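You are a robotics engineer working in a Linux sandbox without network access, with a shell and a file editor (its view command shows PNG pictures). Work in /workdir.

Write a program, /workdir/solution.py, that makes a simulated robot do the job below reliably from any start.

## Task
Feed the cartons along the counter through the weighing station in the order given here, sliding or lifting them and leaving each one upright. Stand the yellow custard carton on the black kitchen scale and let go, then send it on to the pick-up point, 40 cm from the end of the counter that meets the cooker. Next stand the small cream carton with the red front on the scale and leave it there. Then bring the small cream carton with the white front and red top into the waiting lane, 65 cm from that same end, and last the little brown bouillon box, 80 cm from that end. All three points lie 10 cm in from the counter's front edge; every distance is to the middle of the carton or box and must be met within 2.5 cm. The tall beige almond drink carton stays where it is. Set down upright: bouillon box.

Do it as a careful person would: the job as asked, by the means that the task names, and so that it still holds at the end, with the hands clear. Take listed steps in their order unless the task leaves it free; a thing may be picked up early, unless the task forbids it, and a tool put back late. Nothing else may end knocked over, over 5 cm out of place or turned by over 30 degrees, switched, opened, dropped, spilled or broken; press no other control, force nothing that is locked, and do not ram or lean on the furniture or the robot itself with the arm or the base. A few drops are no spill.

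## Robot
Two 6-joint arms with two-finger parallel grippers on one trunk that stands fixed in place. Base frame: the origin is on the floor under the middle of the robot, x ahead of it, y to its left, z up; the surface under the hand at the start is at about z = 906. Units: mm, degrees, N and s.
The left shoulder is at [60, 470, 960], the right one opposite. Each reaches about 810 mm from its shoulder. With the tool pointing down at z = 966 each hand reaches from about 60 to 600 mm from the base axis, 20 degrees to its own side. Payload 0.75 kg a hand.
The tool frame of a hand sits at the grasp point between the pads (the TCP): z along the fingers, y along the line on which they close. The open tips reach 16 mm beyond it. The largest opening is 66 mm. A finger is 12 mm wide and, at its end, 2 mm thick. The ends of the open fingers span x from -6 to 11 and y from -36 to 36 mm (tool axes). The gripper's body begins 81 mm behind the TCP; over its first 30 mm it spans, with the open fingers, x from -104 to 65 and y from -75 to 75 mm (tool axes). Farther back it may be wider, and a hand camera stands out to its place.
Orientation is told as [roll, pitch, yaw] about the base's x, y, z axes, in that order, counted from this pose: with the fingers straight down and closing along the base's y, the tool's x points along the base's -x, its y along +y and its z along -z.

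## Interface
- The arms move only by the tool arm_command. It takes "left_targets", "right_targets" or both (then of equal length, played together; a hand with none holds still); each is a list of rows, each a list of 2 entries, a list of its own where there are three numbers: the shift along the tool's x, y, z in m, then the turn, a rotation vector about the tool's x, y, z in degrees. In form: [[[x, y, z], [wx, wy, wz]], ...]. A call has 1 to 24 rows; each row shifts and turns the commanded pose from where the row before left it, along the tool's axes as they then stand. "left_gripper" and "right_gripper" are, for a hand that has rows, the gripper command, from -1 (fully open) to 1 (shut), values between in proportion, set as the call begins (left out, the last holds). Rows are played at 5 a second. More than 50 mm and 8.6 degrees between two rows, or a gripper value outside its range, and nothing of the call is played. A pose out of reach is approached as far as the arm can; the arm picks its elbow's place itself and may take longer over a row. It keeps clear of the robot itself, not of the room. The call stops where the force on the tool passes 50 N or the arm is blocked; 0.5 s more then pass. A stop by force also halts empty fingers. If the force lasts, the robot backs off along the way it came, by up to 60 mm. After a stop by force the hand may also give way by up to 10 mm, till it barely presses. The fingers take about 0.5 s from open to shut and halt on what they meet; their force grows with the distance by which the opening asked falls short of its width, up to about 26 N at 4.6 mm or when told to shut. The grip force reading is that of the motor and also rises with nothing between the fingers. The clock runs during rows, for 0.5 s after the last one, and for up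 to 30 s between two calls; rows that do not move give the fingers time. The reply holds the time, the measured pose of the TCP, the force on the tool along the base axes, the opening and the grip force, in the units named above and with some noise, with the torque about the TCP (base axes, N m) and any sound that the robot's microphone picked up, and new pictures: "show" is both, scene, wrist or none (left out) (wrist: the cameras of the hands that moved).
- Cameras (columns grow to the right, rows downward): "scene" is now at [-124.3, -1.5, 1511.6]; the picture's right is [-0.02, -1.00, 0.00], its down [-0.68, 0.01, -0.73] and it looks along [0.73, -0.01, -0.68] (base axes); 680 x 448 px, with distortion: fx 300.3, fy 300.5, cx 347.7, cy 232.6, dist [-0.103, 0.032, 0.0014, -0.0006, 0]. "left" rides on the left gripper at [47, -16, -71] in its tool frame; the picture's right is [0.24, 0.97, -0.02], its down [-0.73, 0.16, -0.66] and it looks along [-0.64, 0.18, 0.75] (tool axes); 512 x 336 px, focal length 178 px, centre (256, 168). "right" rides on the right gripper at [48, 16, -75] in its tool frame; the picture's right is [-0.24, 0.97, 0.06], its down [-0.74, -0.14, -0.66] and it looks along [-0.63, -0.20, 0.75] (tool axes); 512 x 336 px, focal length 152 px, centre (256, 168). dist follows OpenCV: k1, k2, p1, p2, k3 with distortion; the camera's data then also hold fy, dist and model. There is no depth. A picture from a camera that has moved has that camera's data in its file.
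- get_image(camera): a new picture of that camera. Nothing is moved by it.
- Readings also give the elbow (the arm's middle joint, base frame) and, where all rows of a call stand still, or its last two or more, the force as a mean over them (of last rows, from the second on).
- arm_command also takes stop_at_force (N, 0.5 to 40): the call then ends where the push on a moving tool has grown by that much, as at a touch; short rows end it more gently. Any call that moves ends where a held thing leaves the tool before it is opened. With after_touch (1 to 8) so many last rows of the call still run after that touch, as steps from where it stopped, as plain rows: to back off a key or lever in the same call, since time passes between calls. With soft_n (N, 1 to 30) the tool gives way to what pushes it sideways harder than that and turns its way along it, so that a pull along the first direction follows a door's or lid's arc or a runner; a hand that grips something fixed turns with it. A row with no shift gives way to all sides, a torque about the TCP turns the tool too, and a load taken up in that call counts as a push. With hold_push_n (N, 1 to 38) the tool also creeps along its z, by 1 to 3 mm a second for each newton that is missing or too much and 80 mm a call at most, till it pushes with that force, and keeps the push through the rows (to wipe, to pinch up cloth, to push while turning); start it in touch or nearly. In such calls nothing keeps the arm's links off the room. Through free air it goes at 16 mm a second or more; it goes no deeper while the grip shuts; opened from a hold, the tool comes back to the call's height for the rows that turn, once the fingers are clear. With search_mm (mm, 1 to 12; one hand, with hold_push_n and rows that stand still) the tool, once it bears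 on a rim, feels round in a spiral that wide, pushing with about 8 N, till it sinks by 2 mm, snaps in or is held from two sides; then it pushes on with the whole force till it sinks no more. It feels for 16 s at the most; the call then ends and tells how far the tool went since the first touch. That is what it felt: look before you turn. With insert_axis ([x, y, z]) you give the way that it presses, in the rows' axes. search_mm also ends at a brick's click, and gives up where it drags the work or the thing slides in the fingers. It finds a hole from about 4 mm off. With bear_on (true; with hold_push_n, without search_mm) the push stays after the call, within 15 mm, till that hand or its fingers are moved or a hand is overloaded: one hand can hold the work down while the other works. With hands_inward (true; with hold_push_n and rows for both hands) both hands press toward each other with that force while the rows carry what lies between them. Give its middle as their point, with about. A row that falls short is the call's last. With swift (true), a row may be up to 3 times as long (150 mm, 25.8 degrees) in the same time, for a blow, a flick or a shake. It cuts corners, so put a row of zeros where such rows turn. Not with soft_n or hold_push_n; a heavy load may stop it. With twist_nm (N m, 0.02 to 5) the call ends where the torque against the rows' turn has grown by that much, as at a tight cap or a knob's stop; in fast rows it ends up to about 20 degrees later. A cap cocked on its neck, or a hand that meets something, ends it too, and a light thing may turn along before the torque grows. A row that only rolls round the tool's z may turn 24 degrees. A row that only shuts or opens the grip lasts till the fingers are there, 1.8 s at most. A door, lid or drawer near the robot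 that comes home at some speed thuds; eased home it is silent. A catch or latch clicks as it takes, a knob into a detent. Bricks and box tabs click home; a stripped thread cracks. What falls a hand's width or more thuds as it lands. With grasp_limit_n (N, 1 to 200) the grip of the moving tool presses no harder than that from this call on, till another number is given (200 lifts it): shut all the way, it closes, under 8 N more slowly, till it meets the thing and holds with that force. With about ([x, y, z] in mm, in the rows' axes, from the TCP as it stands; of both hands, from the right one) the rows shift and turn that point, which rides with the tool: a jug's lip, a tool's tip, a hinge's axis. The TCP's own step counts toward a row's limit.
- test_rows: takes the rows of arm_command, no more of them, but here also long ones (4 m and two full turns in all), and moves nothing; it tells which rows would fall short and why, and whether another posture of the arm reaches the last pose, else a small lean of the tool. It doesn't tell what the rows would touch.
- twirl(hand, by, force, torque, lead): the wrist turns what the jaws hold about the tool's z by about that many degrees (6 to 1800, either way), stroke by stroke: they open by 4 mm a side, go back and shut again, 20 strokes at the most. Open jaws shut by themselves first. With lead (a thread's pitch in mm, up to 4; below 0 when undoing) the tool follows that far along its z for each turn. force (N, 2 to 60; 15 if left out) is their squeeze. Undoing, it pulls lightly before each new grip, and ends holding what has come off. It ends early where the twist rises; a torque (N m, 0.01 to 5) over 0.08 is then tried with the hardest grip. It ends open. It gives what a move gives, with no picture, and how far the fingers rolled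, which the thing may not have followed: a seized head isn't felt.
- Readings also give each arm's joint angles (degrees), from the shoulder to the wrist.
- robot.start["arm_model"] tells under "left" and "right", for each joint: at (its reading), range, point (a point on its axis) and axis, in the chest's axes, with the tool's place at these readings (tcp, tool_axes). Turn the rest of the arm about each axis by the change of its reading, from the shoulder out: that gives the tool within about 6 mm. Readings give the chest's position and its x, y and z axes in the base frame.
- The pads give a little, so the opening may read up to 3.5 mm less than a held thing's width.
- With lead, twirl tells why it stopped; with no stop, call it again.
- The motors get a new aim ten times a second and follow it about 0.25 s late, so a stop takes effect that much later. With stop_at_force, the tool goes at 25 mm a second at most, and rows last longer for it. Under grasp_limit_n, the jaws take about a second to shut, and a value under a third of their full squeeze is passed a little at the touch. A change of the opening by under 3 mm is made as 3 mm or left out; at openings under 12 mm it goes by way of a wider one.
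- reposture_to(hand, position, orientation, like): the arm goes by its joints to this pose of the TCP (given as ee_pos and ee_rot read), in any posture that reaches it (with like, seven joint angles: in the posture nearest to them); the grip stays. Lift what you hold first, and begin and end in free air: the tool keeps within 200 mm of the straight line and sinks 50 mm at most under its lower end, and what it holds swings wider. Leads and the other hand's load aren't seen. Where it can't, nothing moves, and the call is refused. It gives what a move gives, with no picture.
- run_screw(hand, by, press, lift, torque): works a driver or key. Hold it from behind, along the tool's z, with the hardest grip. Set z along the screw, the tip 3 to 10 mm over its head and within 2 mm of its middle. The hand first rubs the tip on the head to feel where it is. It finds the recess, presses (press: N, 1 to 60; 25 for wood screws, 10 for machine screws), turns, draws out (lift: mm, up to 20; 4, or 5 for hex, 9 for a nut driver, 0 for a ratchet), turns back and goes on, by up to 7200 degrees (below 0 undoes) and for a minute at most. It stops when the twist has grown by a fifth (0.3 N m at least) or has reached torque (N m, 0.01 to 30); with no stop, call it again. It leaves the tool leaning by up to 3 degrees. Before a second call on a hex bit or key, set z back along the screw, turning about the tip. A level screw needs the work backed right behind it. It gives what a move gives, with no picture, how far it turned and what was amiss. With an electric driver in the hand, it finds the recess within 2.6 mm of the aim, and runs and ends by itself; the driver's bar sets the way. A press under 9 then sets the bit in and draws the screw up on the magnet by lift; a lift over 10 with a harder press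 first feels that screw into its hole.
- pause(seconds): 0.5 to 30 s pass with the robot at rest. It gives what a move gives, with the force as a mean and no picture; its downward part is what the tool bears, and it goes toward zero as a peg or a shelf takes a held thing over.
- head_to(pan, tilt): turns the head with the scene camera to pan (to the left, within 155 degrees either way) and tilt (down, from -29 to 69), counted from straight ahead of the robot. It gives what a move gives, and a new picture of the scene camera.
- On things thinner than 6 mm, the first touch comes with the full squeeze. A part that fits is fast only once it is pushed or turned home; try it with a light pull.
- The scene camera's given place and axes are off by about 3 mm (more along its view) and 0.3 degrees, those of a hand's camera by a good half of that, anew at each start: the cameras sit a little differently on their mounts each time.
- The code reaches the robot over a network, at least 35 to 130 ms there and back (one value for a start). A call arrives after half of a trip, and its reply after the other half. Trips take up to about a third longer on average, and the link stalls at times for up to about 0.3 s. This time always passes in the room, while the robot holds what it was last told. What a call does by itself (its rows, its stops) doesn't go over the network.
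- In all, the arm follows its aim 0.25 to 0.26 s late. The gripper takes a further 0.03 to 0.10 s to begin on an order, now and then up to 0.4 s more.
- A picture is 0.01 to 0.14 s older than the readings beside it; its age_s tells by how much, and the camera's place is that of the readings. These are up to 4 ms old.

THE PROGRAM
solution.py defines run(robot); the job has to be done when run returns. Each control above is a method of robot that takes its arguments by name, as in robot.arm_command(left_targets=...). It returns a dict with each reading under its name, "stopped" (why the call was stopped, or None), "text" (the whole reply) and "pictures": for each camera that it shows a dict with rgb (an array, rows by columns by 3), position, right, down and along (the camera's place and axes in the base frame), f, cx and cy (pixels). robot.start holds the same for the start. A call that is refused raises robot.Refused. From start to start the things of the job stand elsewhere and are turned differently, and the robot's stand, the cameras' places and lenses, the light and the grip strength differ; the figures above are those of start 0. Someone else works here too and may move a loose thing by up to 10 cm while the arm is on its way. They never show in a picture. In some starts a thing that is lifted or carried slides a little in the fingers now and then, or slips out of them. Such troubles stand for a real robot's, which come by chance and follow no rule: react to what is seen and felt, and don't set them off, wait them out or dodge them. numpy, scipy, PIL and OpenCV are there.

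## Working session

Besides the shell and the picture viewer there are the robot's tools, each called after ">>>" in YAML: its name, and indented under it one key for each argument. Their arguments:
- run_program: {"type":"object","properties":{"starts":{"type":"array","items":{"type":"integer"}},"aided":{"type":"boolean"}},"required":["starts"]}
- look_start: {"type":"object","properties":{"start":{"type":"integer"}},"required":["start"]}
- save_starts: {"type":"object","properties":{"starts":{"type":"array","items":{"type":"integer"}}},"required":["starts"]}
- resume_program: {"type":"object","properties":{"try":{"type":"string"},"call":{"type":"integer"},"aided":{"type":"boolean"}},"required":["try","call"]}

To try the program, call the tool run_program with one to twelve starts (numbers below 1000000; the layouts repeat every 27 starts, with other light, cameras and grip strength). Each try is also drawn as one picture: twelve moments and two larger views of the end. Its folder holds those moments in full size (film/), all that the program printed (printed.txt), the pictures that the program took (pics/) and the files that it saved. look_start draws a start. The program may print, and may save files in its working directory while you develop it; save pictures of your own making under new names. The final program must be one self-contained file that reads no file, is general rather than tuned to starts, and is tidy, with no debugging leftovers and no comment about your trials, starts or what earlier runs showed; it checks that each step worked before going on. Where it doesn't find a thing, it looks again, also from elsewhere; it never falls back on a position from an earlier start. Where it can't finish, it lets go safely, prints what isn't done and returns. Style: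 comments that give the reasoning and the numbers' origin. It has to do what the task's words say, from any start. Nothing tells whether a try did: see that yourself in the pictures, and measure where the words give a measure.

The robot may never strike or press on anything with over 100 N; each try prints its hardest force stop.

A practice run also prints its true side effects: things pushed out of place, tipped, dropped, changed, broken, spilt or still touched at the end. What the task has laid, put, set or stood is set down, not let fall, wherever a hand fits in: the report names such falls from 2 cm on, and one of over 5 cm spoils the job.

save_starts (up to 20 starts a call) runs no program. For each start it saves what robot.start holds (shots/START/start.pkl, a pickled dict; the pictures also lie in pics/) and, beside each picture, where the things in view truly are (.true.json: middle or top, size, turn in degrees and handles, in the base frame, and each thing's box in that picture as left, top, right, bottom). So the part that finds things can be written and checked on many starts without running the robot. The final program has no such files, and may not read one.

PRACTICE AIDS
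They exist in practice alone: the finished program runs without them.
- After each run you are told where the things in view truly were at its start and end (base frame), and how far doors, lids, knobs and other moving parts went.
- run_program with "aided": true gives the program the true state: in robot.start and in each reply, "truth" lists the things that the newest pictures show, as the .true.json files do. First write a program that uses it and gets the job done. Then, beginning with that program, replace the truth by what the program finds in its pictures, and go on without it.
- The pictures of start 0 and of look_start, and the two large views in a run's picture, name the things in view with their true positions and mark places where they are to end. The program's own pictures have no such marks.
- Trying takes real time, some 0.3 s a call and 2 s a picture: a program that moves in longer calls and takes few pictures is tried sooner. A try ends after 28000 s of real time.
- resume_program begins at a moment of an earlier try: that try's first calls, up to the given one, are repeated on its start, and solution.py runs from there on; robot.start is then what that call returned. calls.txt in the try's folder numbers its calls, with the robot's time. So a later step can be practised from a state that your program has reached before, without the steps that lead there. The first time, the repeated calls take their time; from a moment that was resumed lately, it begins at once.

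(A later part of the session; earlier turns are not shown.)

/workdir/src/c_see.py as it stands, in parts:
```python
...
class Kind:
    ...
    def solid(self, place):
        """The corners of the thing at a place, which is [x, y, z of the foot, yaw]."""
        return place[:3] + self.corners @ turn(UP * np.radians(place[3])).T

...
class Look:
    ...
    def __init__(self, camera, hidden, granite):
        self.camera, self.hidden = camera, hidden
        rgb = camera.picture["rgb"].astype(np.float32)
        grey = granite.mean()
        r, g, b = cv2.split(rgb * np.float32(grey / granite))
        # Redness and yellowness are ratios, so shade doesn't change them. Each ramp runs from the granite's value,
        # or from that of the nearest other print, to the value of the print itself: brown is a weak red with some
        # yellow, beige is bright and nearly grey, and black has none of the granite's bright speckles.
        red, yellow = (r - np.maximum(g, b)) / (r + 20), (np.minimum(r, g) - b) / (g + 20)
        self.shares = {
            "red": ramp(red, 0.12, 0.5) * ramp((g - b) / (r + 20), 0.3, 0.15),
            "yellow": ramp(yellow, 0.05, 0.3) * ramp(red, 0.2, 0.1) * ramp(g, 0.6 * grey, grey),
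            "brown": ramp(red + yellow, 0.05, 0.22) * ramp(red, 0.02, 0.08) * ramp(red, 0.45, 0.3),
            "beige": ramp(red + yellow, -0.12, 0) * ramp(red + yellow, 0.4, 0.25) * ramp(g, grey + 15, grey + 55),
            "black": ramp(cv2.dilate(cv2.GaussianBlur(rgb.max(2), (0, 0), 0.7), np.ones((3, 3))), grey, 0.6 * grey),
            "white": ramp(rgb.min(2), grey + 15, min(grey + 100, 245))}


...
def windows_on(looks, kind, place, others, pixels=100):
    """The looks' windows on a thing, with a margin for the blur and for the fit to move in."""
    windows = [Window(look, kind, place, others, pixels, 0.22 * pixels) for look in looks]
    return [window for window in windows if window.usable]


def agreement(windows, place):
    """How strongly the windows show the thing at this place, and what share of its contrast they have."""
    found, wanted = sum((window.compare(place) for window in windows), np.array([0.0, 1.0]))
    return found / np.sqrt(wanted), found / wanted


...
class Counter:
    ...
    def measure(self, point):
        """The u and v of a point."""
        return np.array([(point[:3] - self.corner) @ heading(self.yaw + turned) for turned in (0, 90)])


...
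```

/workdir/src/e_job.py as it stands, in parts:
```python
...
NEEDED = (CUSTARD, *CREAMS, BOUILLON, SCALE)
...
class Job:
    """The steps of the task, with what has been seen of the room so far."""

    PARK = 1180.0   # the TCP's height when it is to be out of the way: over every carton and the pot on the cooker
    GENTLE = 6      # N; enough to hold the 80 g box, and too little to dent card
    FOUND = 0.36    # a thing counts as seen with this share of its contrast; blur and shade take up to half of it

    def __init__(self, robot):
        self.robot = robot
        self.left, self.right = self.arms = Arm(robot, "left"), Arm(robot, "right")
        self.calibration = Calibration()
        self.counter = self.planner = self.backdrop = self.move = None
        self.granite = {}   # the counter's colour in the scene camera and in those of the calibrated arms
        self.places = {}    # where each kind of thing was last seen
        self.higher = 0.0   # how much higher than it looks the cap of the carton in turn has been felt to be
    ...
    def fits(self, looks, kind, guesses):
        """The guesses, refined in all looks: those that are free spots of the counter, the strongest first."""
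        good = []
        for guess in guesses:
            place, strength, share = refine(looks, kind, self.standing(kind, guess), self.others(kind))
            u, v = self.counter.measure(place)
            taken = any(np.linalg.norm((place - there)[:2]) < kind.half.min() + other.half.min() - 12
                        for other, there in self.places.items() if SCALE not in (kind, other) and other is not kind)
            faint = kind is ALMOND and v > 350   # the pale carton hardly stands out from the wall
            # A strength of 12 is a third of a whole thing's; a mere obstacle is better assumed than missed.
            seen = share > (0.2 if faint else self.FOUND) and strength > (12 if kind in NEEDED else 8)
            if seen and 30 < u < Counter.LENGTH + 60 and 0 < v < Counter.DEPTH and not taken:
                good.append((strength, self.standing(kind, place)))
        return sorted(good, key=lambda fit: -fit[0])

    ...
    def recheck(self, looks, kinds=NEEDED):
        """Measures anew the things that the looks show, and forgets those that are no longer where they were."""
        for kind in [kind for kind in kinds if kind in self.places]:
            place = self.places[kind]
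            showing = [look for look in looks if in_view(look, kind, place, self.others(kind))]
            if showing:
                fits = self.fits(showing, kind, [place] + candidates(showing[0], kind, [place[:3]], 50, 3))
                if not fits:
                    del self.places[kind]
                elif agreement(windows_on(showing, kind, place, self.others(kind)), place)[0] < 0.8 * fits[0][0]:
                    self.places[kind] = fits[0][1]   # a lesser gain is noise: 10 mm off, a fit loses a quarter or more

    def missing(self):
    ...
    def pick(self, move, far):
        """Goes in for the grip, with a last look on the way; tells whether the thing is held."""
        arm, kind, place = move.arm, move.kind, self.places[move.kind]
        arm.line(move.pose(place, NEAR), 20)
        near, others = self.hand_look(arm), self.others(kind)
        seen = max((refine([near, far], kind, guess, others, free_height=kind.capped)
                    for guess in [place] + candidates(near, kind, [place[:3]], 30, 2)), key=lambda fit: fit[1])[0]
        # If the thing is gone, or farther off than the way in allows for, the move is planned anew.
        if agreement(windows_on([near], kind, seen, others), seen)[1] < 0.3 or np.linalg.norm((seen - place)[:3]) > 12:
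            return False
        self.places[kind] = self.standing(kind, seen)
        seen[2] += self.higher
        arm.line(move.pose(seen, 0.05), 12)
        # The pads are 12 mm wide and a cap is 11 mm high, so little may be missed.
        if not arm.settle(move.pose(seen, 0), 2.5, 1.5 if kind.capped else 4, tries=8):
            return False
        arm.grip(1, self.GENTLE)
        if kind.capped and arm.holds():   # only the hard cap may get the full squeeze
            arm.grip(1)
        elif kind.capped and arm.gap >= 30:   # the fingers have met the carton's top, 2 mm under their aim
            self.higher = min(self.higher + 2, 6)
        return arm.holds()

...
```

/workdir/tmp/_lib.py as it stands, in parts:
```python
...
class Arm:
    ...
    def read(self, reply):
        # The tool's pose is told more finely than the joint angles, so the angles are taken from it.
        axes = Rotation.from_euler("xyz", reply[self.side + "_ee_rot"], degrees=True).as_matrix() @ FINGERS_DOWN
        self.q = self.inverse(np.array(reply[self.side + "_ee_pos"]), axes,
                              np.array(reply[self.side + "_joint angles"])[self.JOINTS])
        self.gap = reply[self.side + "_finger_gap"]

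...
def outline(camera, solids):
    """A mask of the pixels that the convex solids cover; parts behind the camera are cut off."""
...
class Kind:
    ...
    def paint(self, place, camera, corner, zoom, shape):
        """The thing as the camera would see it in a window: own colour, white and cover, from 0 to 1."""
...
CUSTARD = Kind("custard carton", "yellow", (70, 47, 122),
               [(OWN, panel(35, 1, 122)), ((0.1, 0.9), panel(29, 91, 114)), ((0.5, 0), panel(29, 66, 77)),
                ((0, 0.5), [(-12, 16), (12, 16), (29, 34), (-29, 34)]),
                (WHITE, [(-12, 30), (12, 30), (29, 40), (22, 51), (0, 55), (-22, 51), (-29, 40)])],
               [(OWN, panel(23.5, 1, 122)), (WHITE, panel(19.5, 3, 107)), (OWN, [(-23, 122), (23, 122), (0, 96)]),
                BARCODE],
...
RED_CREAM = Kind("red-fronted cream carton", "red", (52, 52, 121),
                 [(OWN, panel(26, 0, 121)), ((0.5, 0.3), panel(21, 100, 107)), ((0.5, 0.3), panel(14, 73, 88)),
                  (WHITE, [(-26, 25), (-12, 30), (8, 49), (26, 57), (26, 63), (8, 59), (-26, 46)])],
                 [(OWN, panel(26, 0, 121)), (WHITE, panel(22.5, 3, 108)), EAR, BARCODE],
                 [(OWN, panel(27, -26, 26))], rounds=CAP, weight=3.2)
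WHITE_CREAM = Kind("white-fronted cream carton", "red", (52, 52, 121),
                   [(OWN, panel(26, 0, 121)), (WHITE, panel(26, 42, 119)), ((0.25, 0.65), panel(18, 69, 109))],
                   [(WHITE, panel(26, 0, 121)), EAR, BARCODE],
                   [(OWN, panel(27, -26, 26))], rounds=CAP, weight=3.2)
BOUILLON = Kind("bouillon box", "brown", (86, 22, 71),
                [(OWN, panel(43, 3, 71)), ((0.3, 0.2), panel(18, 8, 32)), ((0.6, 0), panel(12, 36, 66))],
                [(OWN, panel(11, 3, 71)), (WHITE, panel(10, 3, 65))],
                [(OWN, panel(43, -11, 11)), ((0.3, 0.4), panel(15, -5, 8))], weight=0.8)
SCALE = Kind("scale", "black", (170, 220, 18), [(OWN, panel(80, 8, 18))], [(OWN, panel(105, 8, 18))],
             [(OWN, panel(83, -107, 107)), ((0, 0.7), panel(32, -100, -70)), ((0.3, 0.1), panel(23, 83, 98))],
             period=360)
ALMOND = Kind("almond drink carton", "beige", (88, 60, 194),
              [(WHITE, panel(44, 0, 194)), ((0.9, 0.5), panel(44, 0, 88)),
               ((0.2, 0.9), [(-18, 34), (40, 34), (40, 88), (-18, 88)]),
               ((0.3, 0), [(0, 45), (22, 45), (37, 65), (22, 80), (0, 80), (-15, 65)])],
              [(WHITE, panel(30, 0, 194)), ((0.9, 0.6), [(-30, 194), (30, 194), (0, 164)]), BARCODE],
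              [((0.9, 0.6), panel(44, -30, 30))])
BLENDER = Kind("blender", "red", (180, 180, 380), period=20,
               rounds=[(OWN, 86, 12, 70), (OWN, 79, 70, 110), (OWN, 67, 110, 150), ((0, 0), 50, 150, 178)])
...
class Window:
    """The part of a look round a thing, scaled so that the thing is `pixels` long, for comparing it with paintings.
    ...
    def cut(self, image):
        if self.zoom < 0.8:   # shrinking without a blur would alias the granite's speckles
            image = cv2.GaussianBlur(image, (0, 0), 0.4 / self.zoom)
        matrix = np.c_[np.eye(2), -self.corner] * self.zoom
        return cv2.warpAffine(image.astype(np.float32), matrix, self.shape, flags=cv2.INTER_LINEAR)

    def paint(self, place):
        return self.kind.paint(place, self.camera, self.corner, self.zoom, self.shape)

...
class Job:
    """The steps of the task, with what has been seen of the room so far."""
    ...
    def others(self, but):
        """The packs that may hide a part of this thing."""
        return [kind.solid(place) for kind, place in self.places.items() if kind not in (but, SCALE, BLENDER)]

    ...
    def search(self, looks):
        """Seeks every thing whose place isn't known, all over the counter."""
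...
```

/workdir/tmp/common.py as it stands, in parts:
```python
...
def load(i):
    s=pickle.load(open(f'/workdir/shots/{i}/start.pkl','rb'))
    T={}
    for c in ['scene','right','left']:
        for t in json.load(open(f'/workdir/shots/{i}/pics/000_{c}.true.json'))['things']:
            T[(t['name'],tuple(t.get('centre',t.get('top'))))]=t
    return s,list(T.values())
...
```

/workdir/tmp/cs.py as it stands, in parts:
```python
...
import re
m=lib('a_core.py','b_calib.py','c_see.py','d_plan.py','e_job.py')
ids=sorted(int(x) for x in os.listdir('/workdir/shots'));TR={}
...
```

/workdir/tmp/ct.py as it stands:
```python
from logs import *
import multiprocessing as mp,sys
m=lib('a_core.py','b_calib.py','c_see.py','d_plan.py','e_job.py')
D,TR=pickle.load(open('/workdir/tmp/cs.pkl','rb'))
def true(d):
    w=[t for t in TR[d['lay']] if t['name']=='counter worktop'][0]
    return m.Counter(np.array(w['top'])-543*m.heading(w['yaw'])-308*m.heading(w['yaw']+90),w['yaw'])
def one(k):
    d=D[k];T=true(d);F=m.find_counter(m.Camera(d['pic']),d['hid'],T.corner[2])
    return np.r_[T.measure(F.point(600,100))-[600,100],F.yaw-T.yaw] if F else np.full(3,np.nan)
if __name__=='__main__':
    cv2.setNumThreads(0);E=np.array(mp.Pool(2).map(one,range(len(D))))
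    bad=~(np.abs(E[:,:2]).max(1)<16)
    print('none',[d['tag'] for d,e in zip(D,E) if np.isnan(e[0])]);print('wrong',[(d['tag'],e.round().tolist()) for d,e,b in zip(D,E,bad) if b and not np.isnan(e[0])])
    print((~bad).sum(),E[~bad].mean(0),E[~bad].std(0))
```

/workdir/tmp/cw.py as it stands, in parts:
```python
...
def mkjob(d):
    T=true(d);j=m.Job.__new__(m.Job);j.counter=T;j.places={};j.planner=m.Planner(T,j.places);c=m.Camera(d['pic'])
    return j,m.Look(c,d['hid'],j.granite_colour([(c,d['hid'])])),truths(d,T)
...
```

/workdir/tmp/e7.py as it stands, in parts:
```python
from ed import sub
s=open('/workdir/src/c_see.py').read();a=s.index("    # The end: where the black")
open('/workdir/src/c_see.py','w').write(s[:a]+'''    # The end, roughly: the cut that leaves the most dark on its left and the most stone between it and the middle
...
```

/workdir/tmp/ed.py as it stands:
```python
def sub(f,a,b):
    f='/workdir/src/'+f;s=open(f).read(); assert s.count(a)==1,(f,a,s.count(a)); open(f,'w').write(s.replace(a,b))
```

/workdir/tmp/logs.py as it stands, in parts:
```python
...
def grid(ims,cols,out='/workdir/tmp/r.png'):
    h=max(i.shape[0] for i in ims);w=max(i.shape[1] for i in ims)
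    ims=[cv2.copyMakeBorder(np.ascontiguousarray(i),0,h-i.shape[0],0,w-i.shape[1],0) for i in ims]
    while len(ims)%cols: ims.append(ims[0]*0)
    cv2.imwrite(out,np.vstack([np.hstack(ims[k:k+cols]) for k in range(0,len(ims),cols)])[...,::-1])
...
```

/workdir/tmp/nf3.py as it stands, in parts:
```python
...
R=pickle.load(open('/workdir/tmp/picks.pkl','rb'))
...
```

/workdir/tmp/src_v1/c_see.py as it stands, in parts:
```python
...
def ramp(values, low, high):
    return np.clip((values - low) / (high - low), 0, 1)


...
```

```bash
cd /workdir/tmp && cat > e8.py <<'EOF'
from ed import sub
sub('c_see.py','(np.minimum(r, g) - b) / (g + 20)','(g - b) / (g + 20)')
sub('c_see.py','ramp(yellow, 0.05, 0.3)','ramp(yellow, 0.04, 0.2)')
EOF
python3 e8.py; cp cw.pkl cw_old.pkl; cat > cz.py <<'EOF'
from cw import *
def one(k):
    d=D[k];j,look,P=mkjob(d);j.search([look]);known=dict(j.places);out={};hid=look.hidden;j.FOUND=0.2
    for kind in m.NEEDED:
        if kind not in known: out[kind.name[:3]]=(np.nan,)*6;continue
        true=m.agreement(m.windows_on([look],kind,known[kind],j.others(kind)),known[kind])
        del j.places[kind];look.hidden=hid|cv2.dilate(m.outline(look.camera,[kind.solid(known[kind])]),np.ones((5,5)));j.search([look])
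        out[kind.name[:3]]=(*true,*m.agreement(m.windows_on([look],kind,j.places[kind],j.others(kind)),j.places[kind]),*j.counter.measure(j.places[kind])) if kind in j.places else (*true,0,0,0,0)
        j.places.clear();j.places.update(known);look.hidden=hid
    return d['tag'],out,(j.counter.measure(known[m.ALMOND]) if m.ALMOND in known else None)
if __name__=='__main__':
    cv2.setNumThreads(0);R=mp.Pool(2).map(one,[k for k,d in enumerate(D) if d['tag'].endswith('_1')],1);old={r[0]:r[3] for r in pickle.load(open('cw_old.pkl','rb'))}
    np.set_printoptions(precision=2)
    for n in('cus','red','whi','bou','sca'):
        A=np.array([r[1][n] for r in R]);print(n,'true min',A[:,:2].min(0),'false',[(R[i][0],*A[i,2:].round(2).tolist()) for i in np.argsort(-A[:,3])[:4]])
    print('almond',[(t,a,old[t]) for t,_,a in R if a is None or old[t] is None or np.abs(a-old[t]).max()>15])
EOF
export OMP_NUM_THREADS=1 OPENBLAS_NUM_THREADS=1; time python3 cz.py; python3 nf3.py y; python3 nf4.py y
```

```text
cus true min [30.01  0.68] false [('r83_1', 0.0, 0.0, 0.0, 0.0), ('r72_1', 0.0, 0.0, 0.0, 0.0), ('r71_1', 0.0, 0.0, 0.0, 0.0), ('r67_1', 0.0, 0.0, 0.0, 0.0)]
red true min [nan nan] false [('r51_1', 0.0, 0.0, 0.0, 0.0), ('r17_1', 0.0, 0.0, 0.0, 0.0), ('r28_1', 0.0, 0.0, 0.0, 0.0), ('r30_1', 0.0, 0.0, 0.0, 0.0)]
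whi true min [nan nan] false [('r51_1', 0.0, 0.0, 0.0, 0.0), ('r17_1', 0.0, 0.0, 0.0, 0.0), ('r28_1', 0.0, 0.0, 0.0, 0.0), ('r30_1', 0.0, 0.0, 0.0, 0.0)]
bou true min [nan nan] false [('r51_1', 0.0, 0.0, 0.0, 0.0), ('r17_1', 0.0, 0.0, 0.0, 0.0), ('r28_1', 0.0, 0.0, 0.0, 0.0), ('r30_1', 0.0, 0.0, 0.0, 0.0)]
sca true min [19.44  0.59] false [('r83_1', 0.0, 0.0, 0.0, 0.0), ('r72_1', 0.0, 0.0, 0.0, 0.0), ('r71_1', 0.0, 0.0, 0.0, 0.0), ('r67_1', 0.0, 0.0, 0.0, 0.0)]
almond [('r71_1', array([636.41, 487.01]), None)]
custa 60 mean [ 0.4  0.2 -0.3 52.  80.3] sd [1.7 0.6 1.1 4.6 6.3] min [-3.4 -1.5 -3.2 40.  62.7] max [ 6.8  2.   2.6 57.9 90.2]
red-f 28 mean [-1.5  0.2  1.2 39.6 69. ] sd [1.5 0.8 1.  3.7 6.3] min [-4.7 -1.4 -0.5 31.3 59.4] max [ 1.2  2.3  3.  46.2 82. ]
white 25 mean [-0.5  0.2  0.  37.7 69. ] sd [1.5 0.7 1.1 2.9 6.8] min [-3.9 -1.5 -1.9 31.8 57.5] max [ 1.8  2.2  2.5 42.8 81.3]
bouil 23 mean [ 0.4  0.1  0.  31.2 62.6] sd [1.2 0.5 0.  3.2 6.3] min [-0.9 -0.9  0.  25.4 53.1] max [ 5.6  1.8  0.  38.8 73. ]
y custa mean [-0.1  0.3 14.5] sd [0.7 0.4 7.1] min [-1.8 -0.5  3.6] max [ 1.6  1.4 27.9]
y red-f mean [-0.  -0.1 14.8] sd [0.5 0.7 7.3] min [-1.  -1.6  4.8] max [ 0.8  1.9 26.5]
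y white mean [ 0.1  0.2 26.1] sd [0.3 0.4 2.1] min [-0.6 -0.6 19.3] max [ 1.   0.7 30.2]
real	4m1.481s
user	7m41.368s
sys	0m1.670s
```

```bash
cd /workdir/tmp && python3 - <<'EOF'
s=open('cz.py').read()
s=s.replace("from cw import *","from cw import *\nexec(open('/workdir/tmp/_lib.py').read().replace('strength > (12 if','strength > (self.ST if'),m.__dict__);m.Job.ST=12").replace("j.FOUND=0.2","j.FOUND=0.1;j.ST=4")
s=s.replace("d['tag'].endswith('_1')]","d['tag'].endswith('_1') and d['tag']!='r51_1' or d['tag']=='s200']").replace("argsort(-A[:,3])[:4]","argsort(-A[:,2])[:3]").replace("A[:,:2].min(0)","np.nanmin(A[:,:2],0),'false max',np.nanmax(A[:,2:4],0)")
open('cz2.py','w').write(s)
EOF
export OMP_NUM_THREADS=1 OPENBLAS_NUM_THREADS=1; python3 cz2.py; python3 - <<'EOF'
from cw import *
ims=[]
for tag in('s203','s230','s273'):
    d=[d for d in D if d['tag']==tag][0];j,look,P=mkjob(d);j.search([look]);p=j.places[m.BOUILLON];print(tag,[k.name[:3] for k in j.places],j.counter.measure(p),m.agreement(m.windows_on([look],m.BOUILLON,p,j.others(m.BOUILLON)),p),[(k.name[:3],np.hypot(*(q-p)[:2]).round()) for k,q in P.items()])
    w=m.Window(look,m.BOUILLON,p,[],100,60);im=w.cut(d['pic']['rgb']).clip(0,255).astype(np.uint8);im[cv2.Canny((w.paint(p)[...,2]*255).astype(np.uint8),50,100)>0]=(0,255,255);ims.append(im)
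grid(ims,3)
EOF
```

```text
cus true min [30.01  0.68] false max [0. 0.] false [('s200', 0.0, 0.0, 0.0, 0.0), ('r83_1', 0.0, 0.0, 0.0, 0.0), ('r72_1', 0.0, 0.0, 0.0, 0.0)]
red true min [12.99  0.35] false max [6.74 0.31] false [('r72_1', 6.74, 0.31, 844.54, 250.27), ('r71_1', 6.05, 0.24, 893.49, 239.32), ('r17_1', 6.03, 0.25, 894.28, 235.46)]
whi true min [16.86  0.55] false max [6.4  0.42] false [('s200', 6.4, 0.42, 774.82, 272.94), ('r38_1', 5.73, 0.4, 767.83, 257.58), ('r74_1', 5.24, 0.2, 818.52, 299.26)]
bou true min [20.8   0.48] false max [11.29  0.52] false [('r17_1', 11.29, 0.31, 261.79, 131.34), ('r42_1', 10.73, 0.29, 253.72, 144.61), ('r71_1', 10.63, 0.28, 262.49, 130.58)]
sca true min [19.44  0.59] false max [8.23 0.29] false [('r72_1', 8.23, 0.27, 978.63, 522.25), ('r45_1', 8.22, 0.27, 981.94, 522.2), ('r6_1', 7.89, 0.29, 842.62, 521.83)]
almond [('r71_1', array([636.41, 487.01]), None)]
s203 ['sca', 'cus', 'bou'] [683.4 316. ] (np.float64(12.530631092776925), np.float64(0.5533216931981376)) [('cus', np.float64(84.0)), ('red', np.float64(78.0)), ('whi', np.float64(163.0)), ('bou', np.float64(271.0)), ('sca', np.float64(287.0)), ('ble', np.float64(171.0))]
s230 ['sca', 'cus', 'bou'] [688.9 337.2] (np.float64(12.49990755892426), np.float64(0.5235767727836236)) [('cus', np.float64(97.0)), ('red', np.float64(99.0)), ('whi', np.float64(171.0)), ('bou', np.float64(282.0)), ('sca', np.float64(294.0)), ('ble', np.float64(151.0))]
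s273 ['sca', 'cus', 'bou', 'ble', 'alm'] [733.5 312.1] (np.float64(13.366361119708479), np.float64(0.7803788293151188)) [('cus', np.float64(66.0)), ('red', np.float64(74.0)), ('whi', np.float64(168.0)), ('bou', np.float64(288.0)), ('sca', np.float64(216.0))]
```

View /workdir/tmp/r.png

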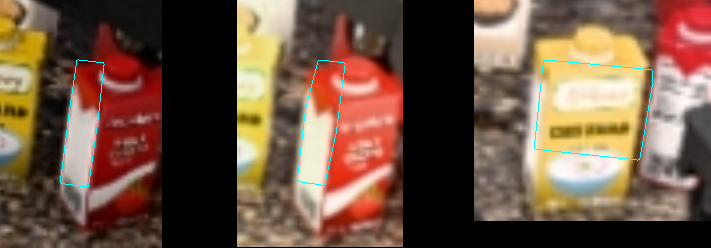

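```bash
cd /workdir/tmp && cat > e9.py <<'EOF'
from ed import sub
F='e_job.py'
sub(F,'''    FOUND = 0.36    # a thing counts as seen with this share of its contrast; blur and shade take up to half of it
''','''    FOUND = 0.36    # a thing counts as found with this share of its contrast; blur and shade take up to half of it
    THERE = 0.3     # a little less will do where the thing is expected
    # A perfect fit has a strength of about 40. The least that counts is higher for the plain things, which a stain
    # or a shadow may resemble, and lowest for the mere obstacles, which are better assumed than missed.
    LEAST = {BOUILLON: 14, SCALE: 12, CUSTARD: 12, WHITE_CREAM: 11, RED_CREAM: 10, BLENDER: 8, ALMOND: 8}
''')
sub(F,'''            faint = kind is ALMOND and v > 350   # the pale carton hardly stands out from the wall
            # A strength of 12 is a third of a whole thing's; a mere obstacle is better assumed than missed.
            seen = share > (0.2 if faint else self.FOUND) and strength > (12 if kind in NEEDED else 8)
''','''            # The red carton has no outline against the blender, and the pale one hardly any against the wall.
            faint = kind is RED_CREAM or (kind is ALMOND and v > 350)
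            seen = share > (0.2 if faint else self.FOUND) and strength > self.LEAST[kind]
''')
sub(F,'''                if not fits:
                    del self.places[kind]
                elif agreement(windows_on(showing, kind, place, self.others(kind)), place)[0] < 0.8 * fits[0][0]:
                    self.places[kind] = fits[0][1]   # a lesser gain is noise: 10 mm off, a fit loses a quarter or more
''','''                strength, share = agreement(windows_on(showing, kind, place, self.others(kind)), place)
                if fits and strength < 0.8 * fits[0][0]:   # a lesser gain is noise: 10 mm off, a fit loses a quarter
                    self.places[kind] = fits[0][1]
                elif not fits and share < self.THERE:
                    del self.places[kind]
''')
sub(F,'''        if agreement(windows_on([near], kind, seen, others), seen)[1] < 0.3 or np.linalg.norm((seen - place)[:3]) > 12:
''','''        share = agreement(windows_on([near], kind, seen, others), seen)[1]
        if share < self.THERE or np.linalg.norm((seen - place)[:3]) > 12:
''')
EOF
python3 e9.py; cd ..; awk 'length>120{print FILENAME": "FNR": "length}' src/[a-e]_*.py; sed -n '/def prepare/,/def calibrate/p' src/e_job.py; grep -H 'calib' runs/02[1-5]*/trace.txt | awk '{print $1,$4,$5}' | sed 's/runs.//;s/.trace.txt://' | awk '$3!=5'
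```

```text
    def prepare(self):
        """Finds the counter, calibrates the scene camera and the right arm, and finds the things."""
        for arm in self.arms:
            self.park(arm)
        for pan in (0, -35, 30, -65):   # the robot may stand askew to the counter
            shot = self.scene_shot(self.robot.head_to(pan=pan, tilt=45)["pictures"]["scene"])
            self.counter = find_counter(*shot, self.calibration.level)
            if self.counter:
                break
        else:
            raise Trouble("the counter's front edge and end were not found")
        # Half way between both ends of the counter, the head has all of it in one picture.
        pan = bearing(self.counter.point(np.array([0, Counter.LENGTH - 20]), 100) - shot[0].position).mean()
        camera, hidden = self.backdrop = self.scene_shot(self.robot.head_to(pan=pan, tilt=45)["pictures"]["scene"])
        self.counter = find_counter(camera, hidden, self.calibration.level) or self.counter
        self.planner = Planner(self.counter, self.places)
        self.granite["scene"] = self.granite_colour([self.backdrop])
        self.search([Look(camera, hidden, self.granite["scene"])])
        looks = self.calibrate(self.right)
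        # With the camera's error known, the counter and the things are measured once more.
        camera = self.calibration.scene_camera(camera.picture)
        self.counter = find_counter(camera, hidden, self.calibration.level) or find_counter(
            self.calibration.scene_camera(shot[0].picture), shot[1], self.calibration.level)
        if not self.counter:
            raise Trouble("the counter's front edge and end were lost")
        self.planner = Planner(self.counter, self.places)
        obstacles = {kind: place for kind, place in self.places.items() if kind not in NEEDED}
        self.places.clear()
        self.search([Look(camera, hidden, self.granite["scene"])] + looks)
        self.places.update({**obstacles, **self.places})
        self.find_missing([self.scene_look()])

    def calibrate(self, arm):
```

```bash
cd /workdir && cat build.sh && ./build.sh a_core.py b_calib.py c_see.py d_plan.py e_job.py && wc -l solution.py && python3 -c "import ast;ast.parse(open('solution.py').read())" && cat tmp/us.py
```

```text
#!/bin/bash
# usage: build.sh part... ; joins the parts into solution.py
cd /workdir/src; cat "$@" > ../solution.py; python3 -m py_compile ../solution.py
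1378 solution.py
# stdin lines: start  cus(x y) pan(x y) top(x y yaw) red(x y) white(x y) box(x y)
import sys,numpy as np
H=lambda d:np.array([np.cos(np.radians(d)),np.sin(np.radians(d))])
for l in sys.stdin:
    v=np.array(l.split(),float)
    if not len(v): continue
    g=lambda u:v[5:7]+(u-543)*H(v[7])-208*H(v[7]+90)
    uv=lambda p,q:np.round([(p-q)@H(v[7]),(p-q)@H(v[7]+90)]).astype(int).tolist()
    print(int(v[0]),'cus',uv(v[1:3],g(400)),'red',uv(v[8:10],v[3:5]),'whi',uv(v[10:12],g(650)),'bou',uv(v[12:14],g(800)))
```

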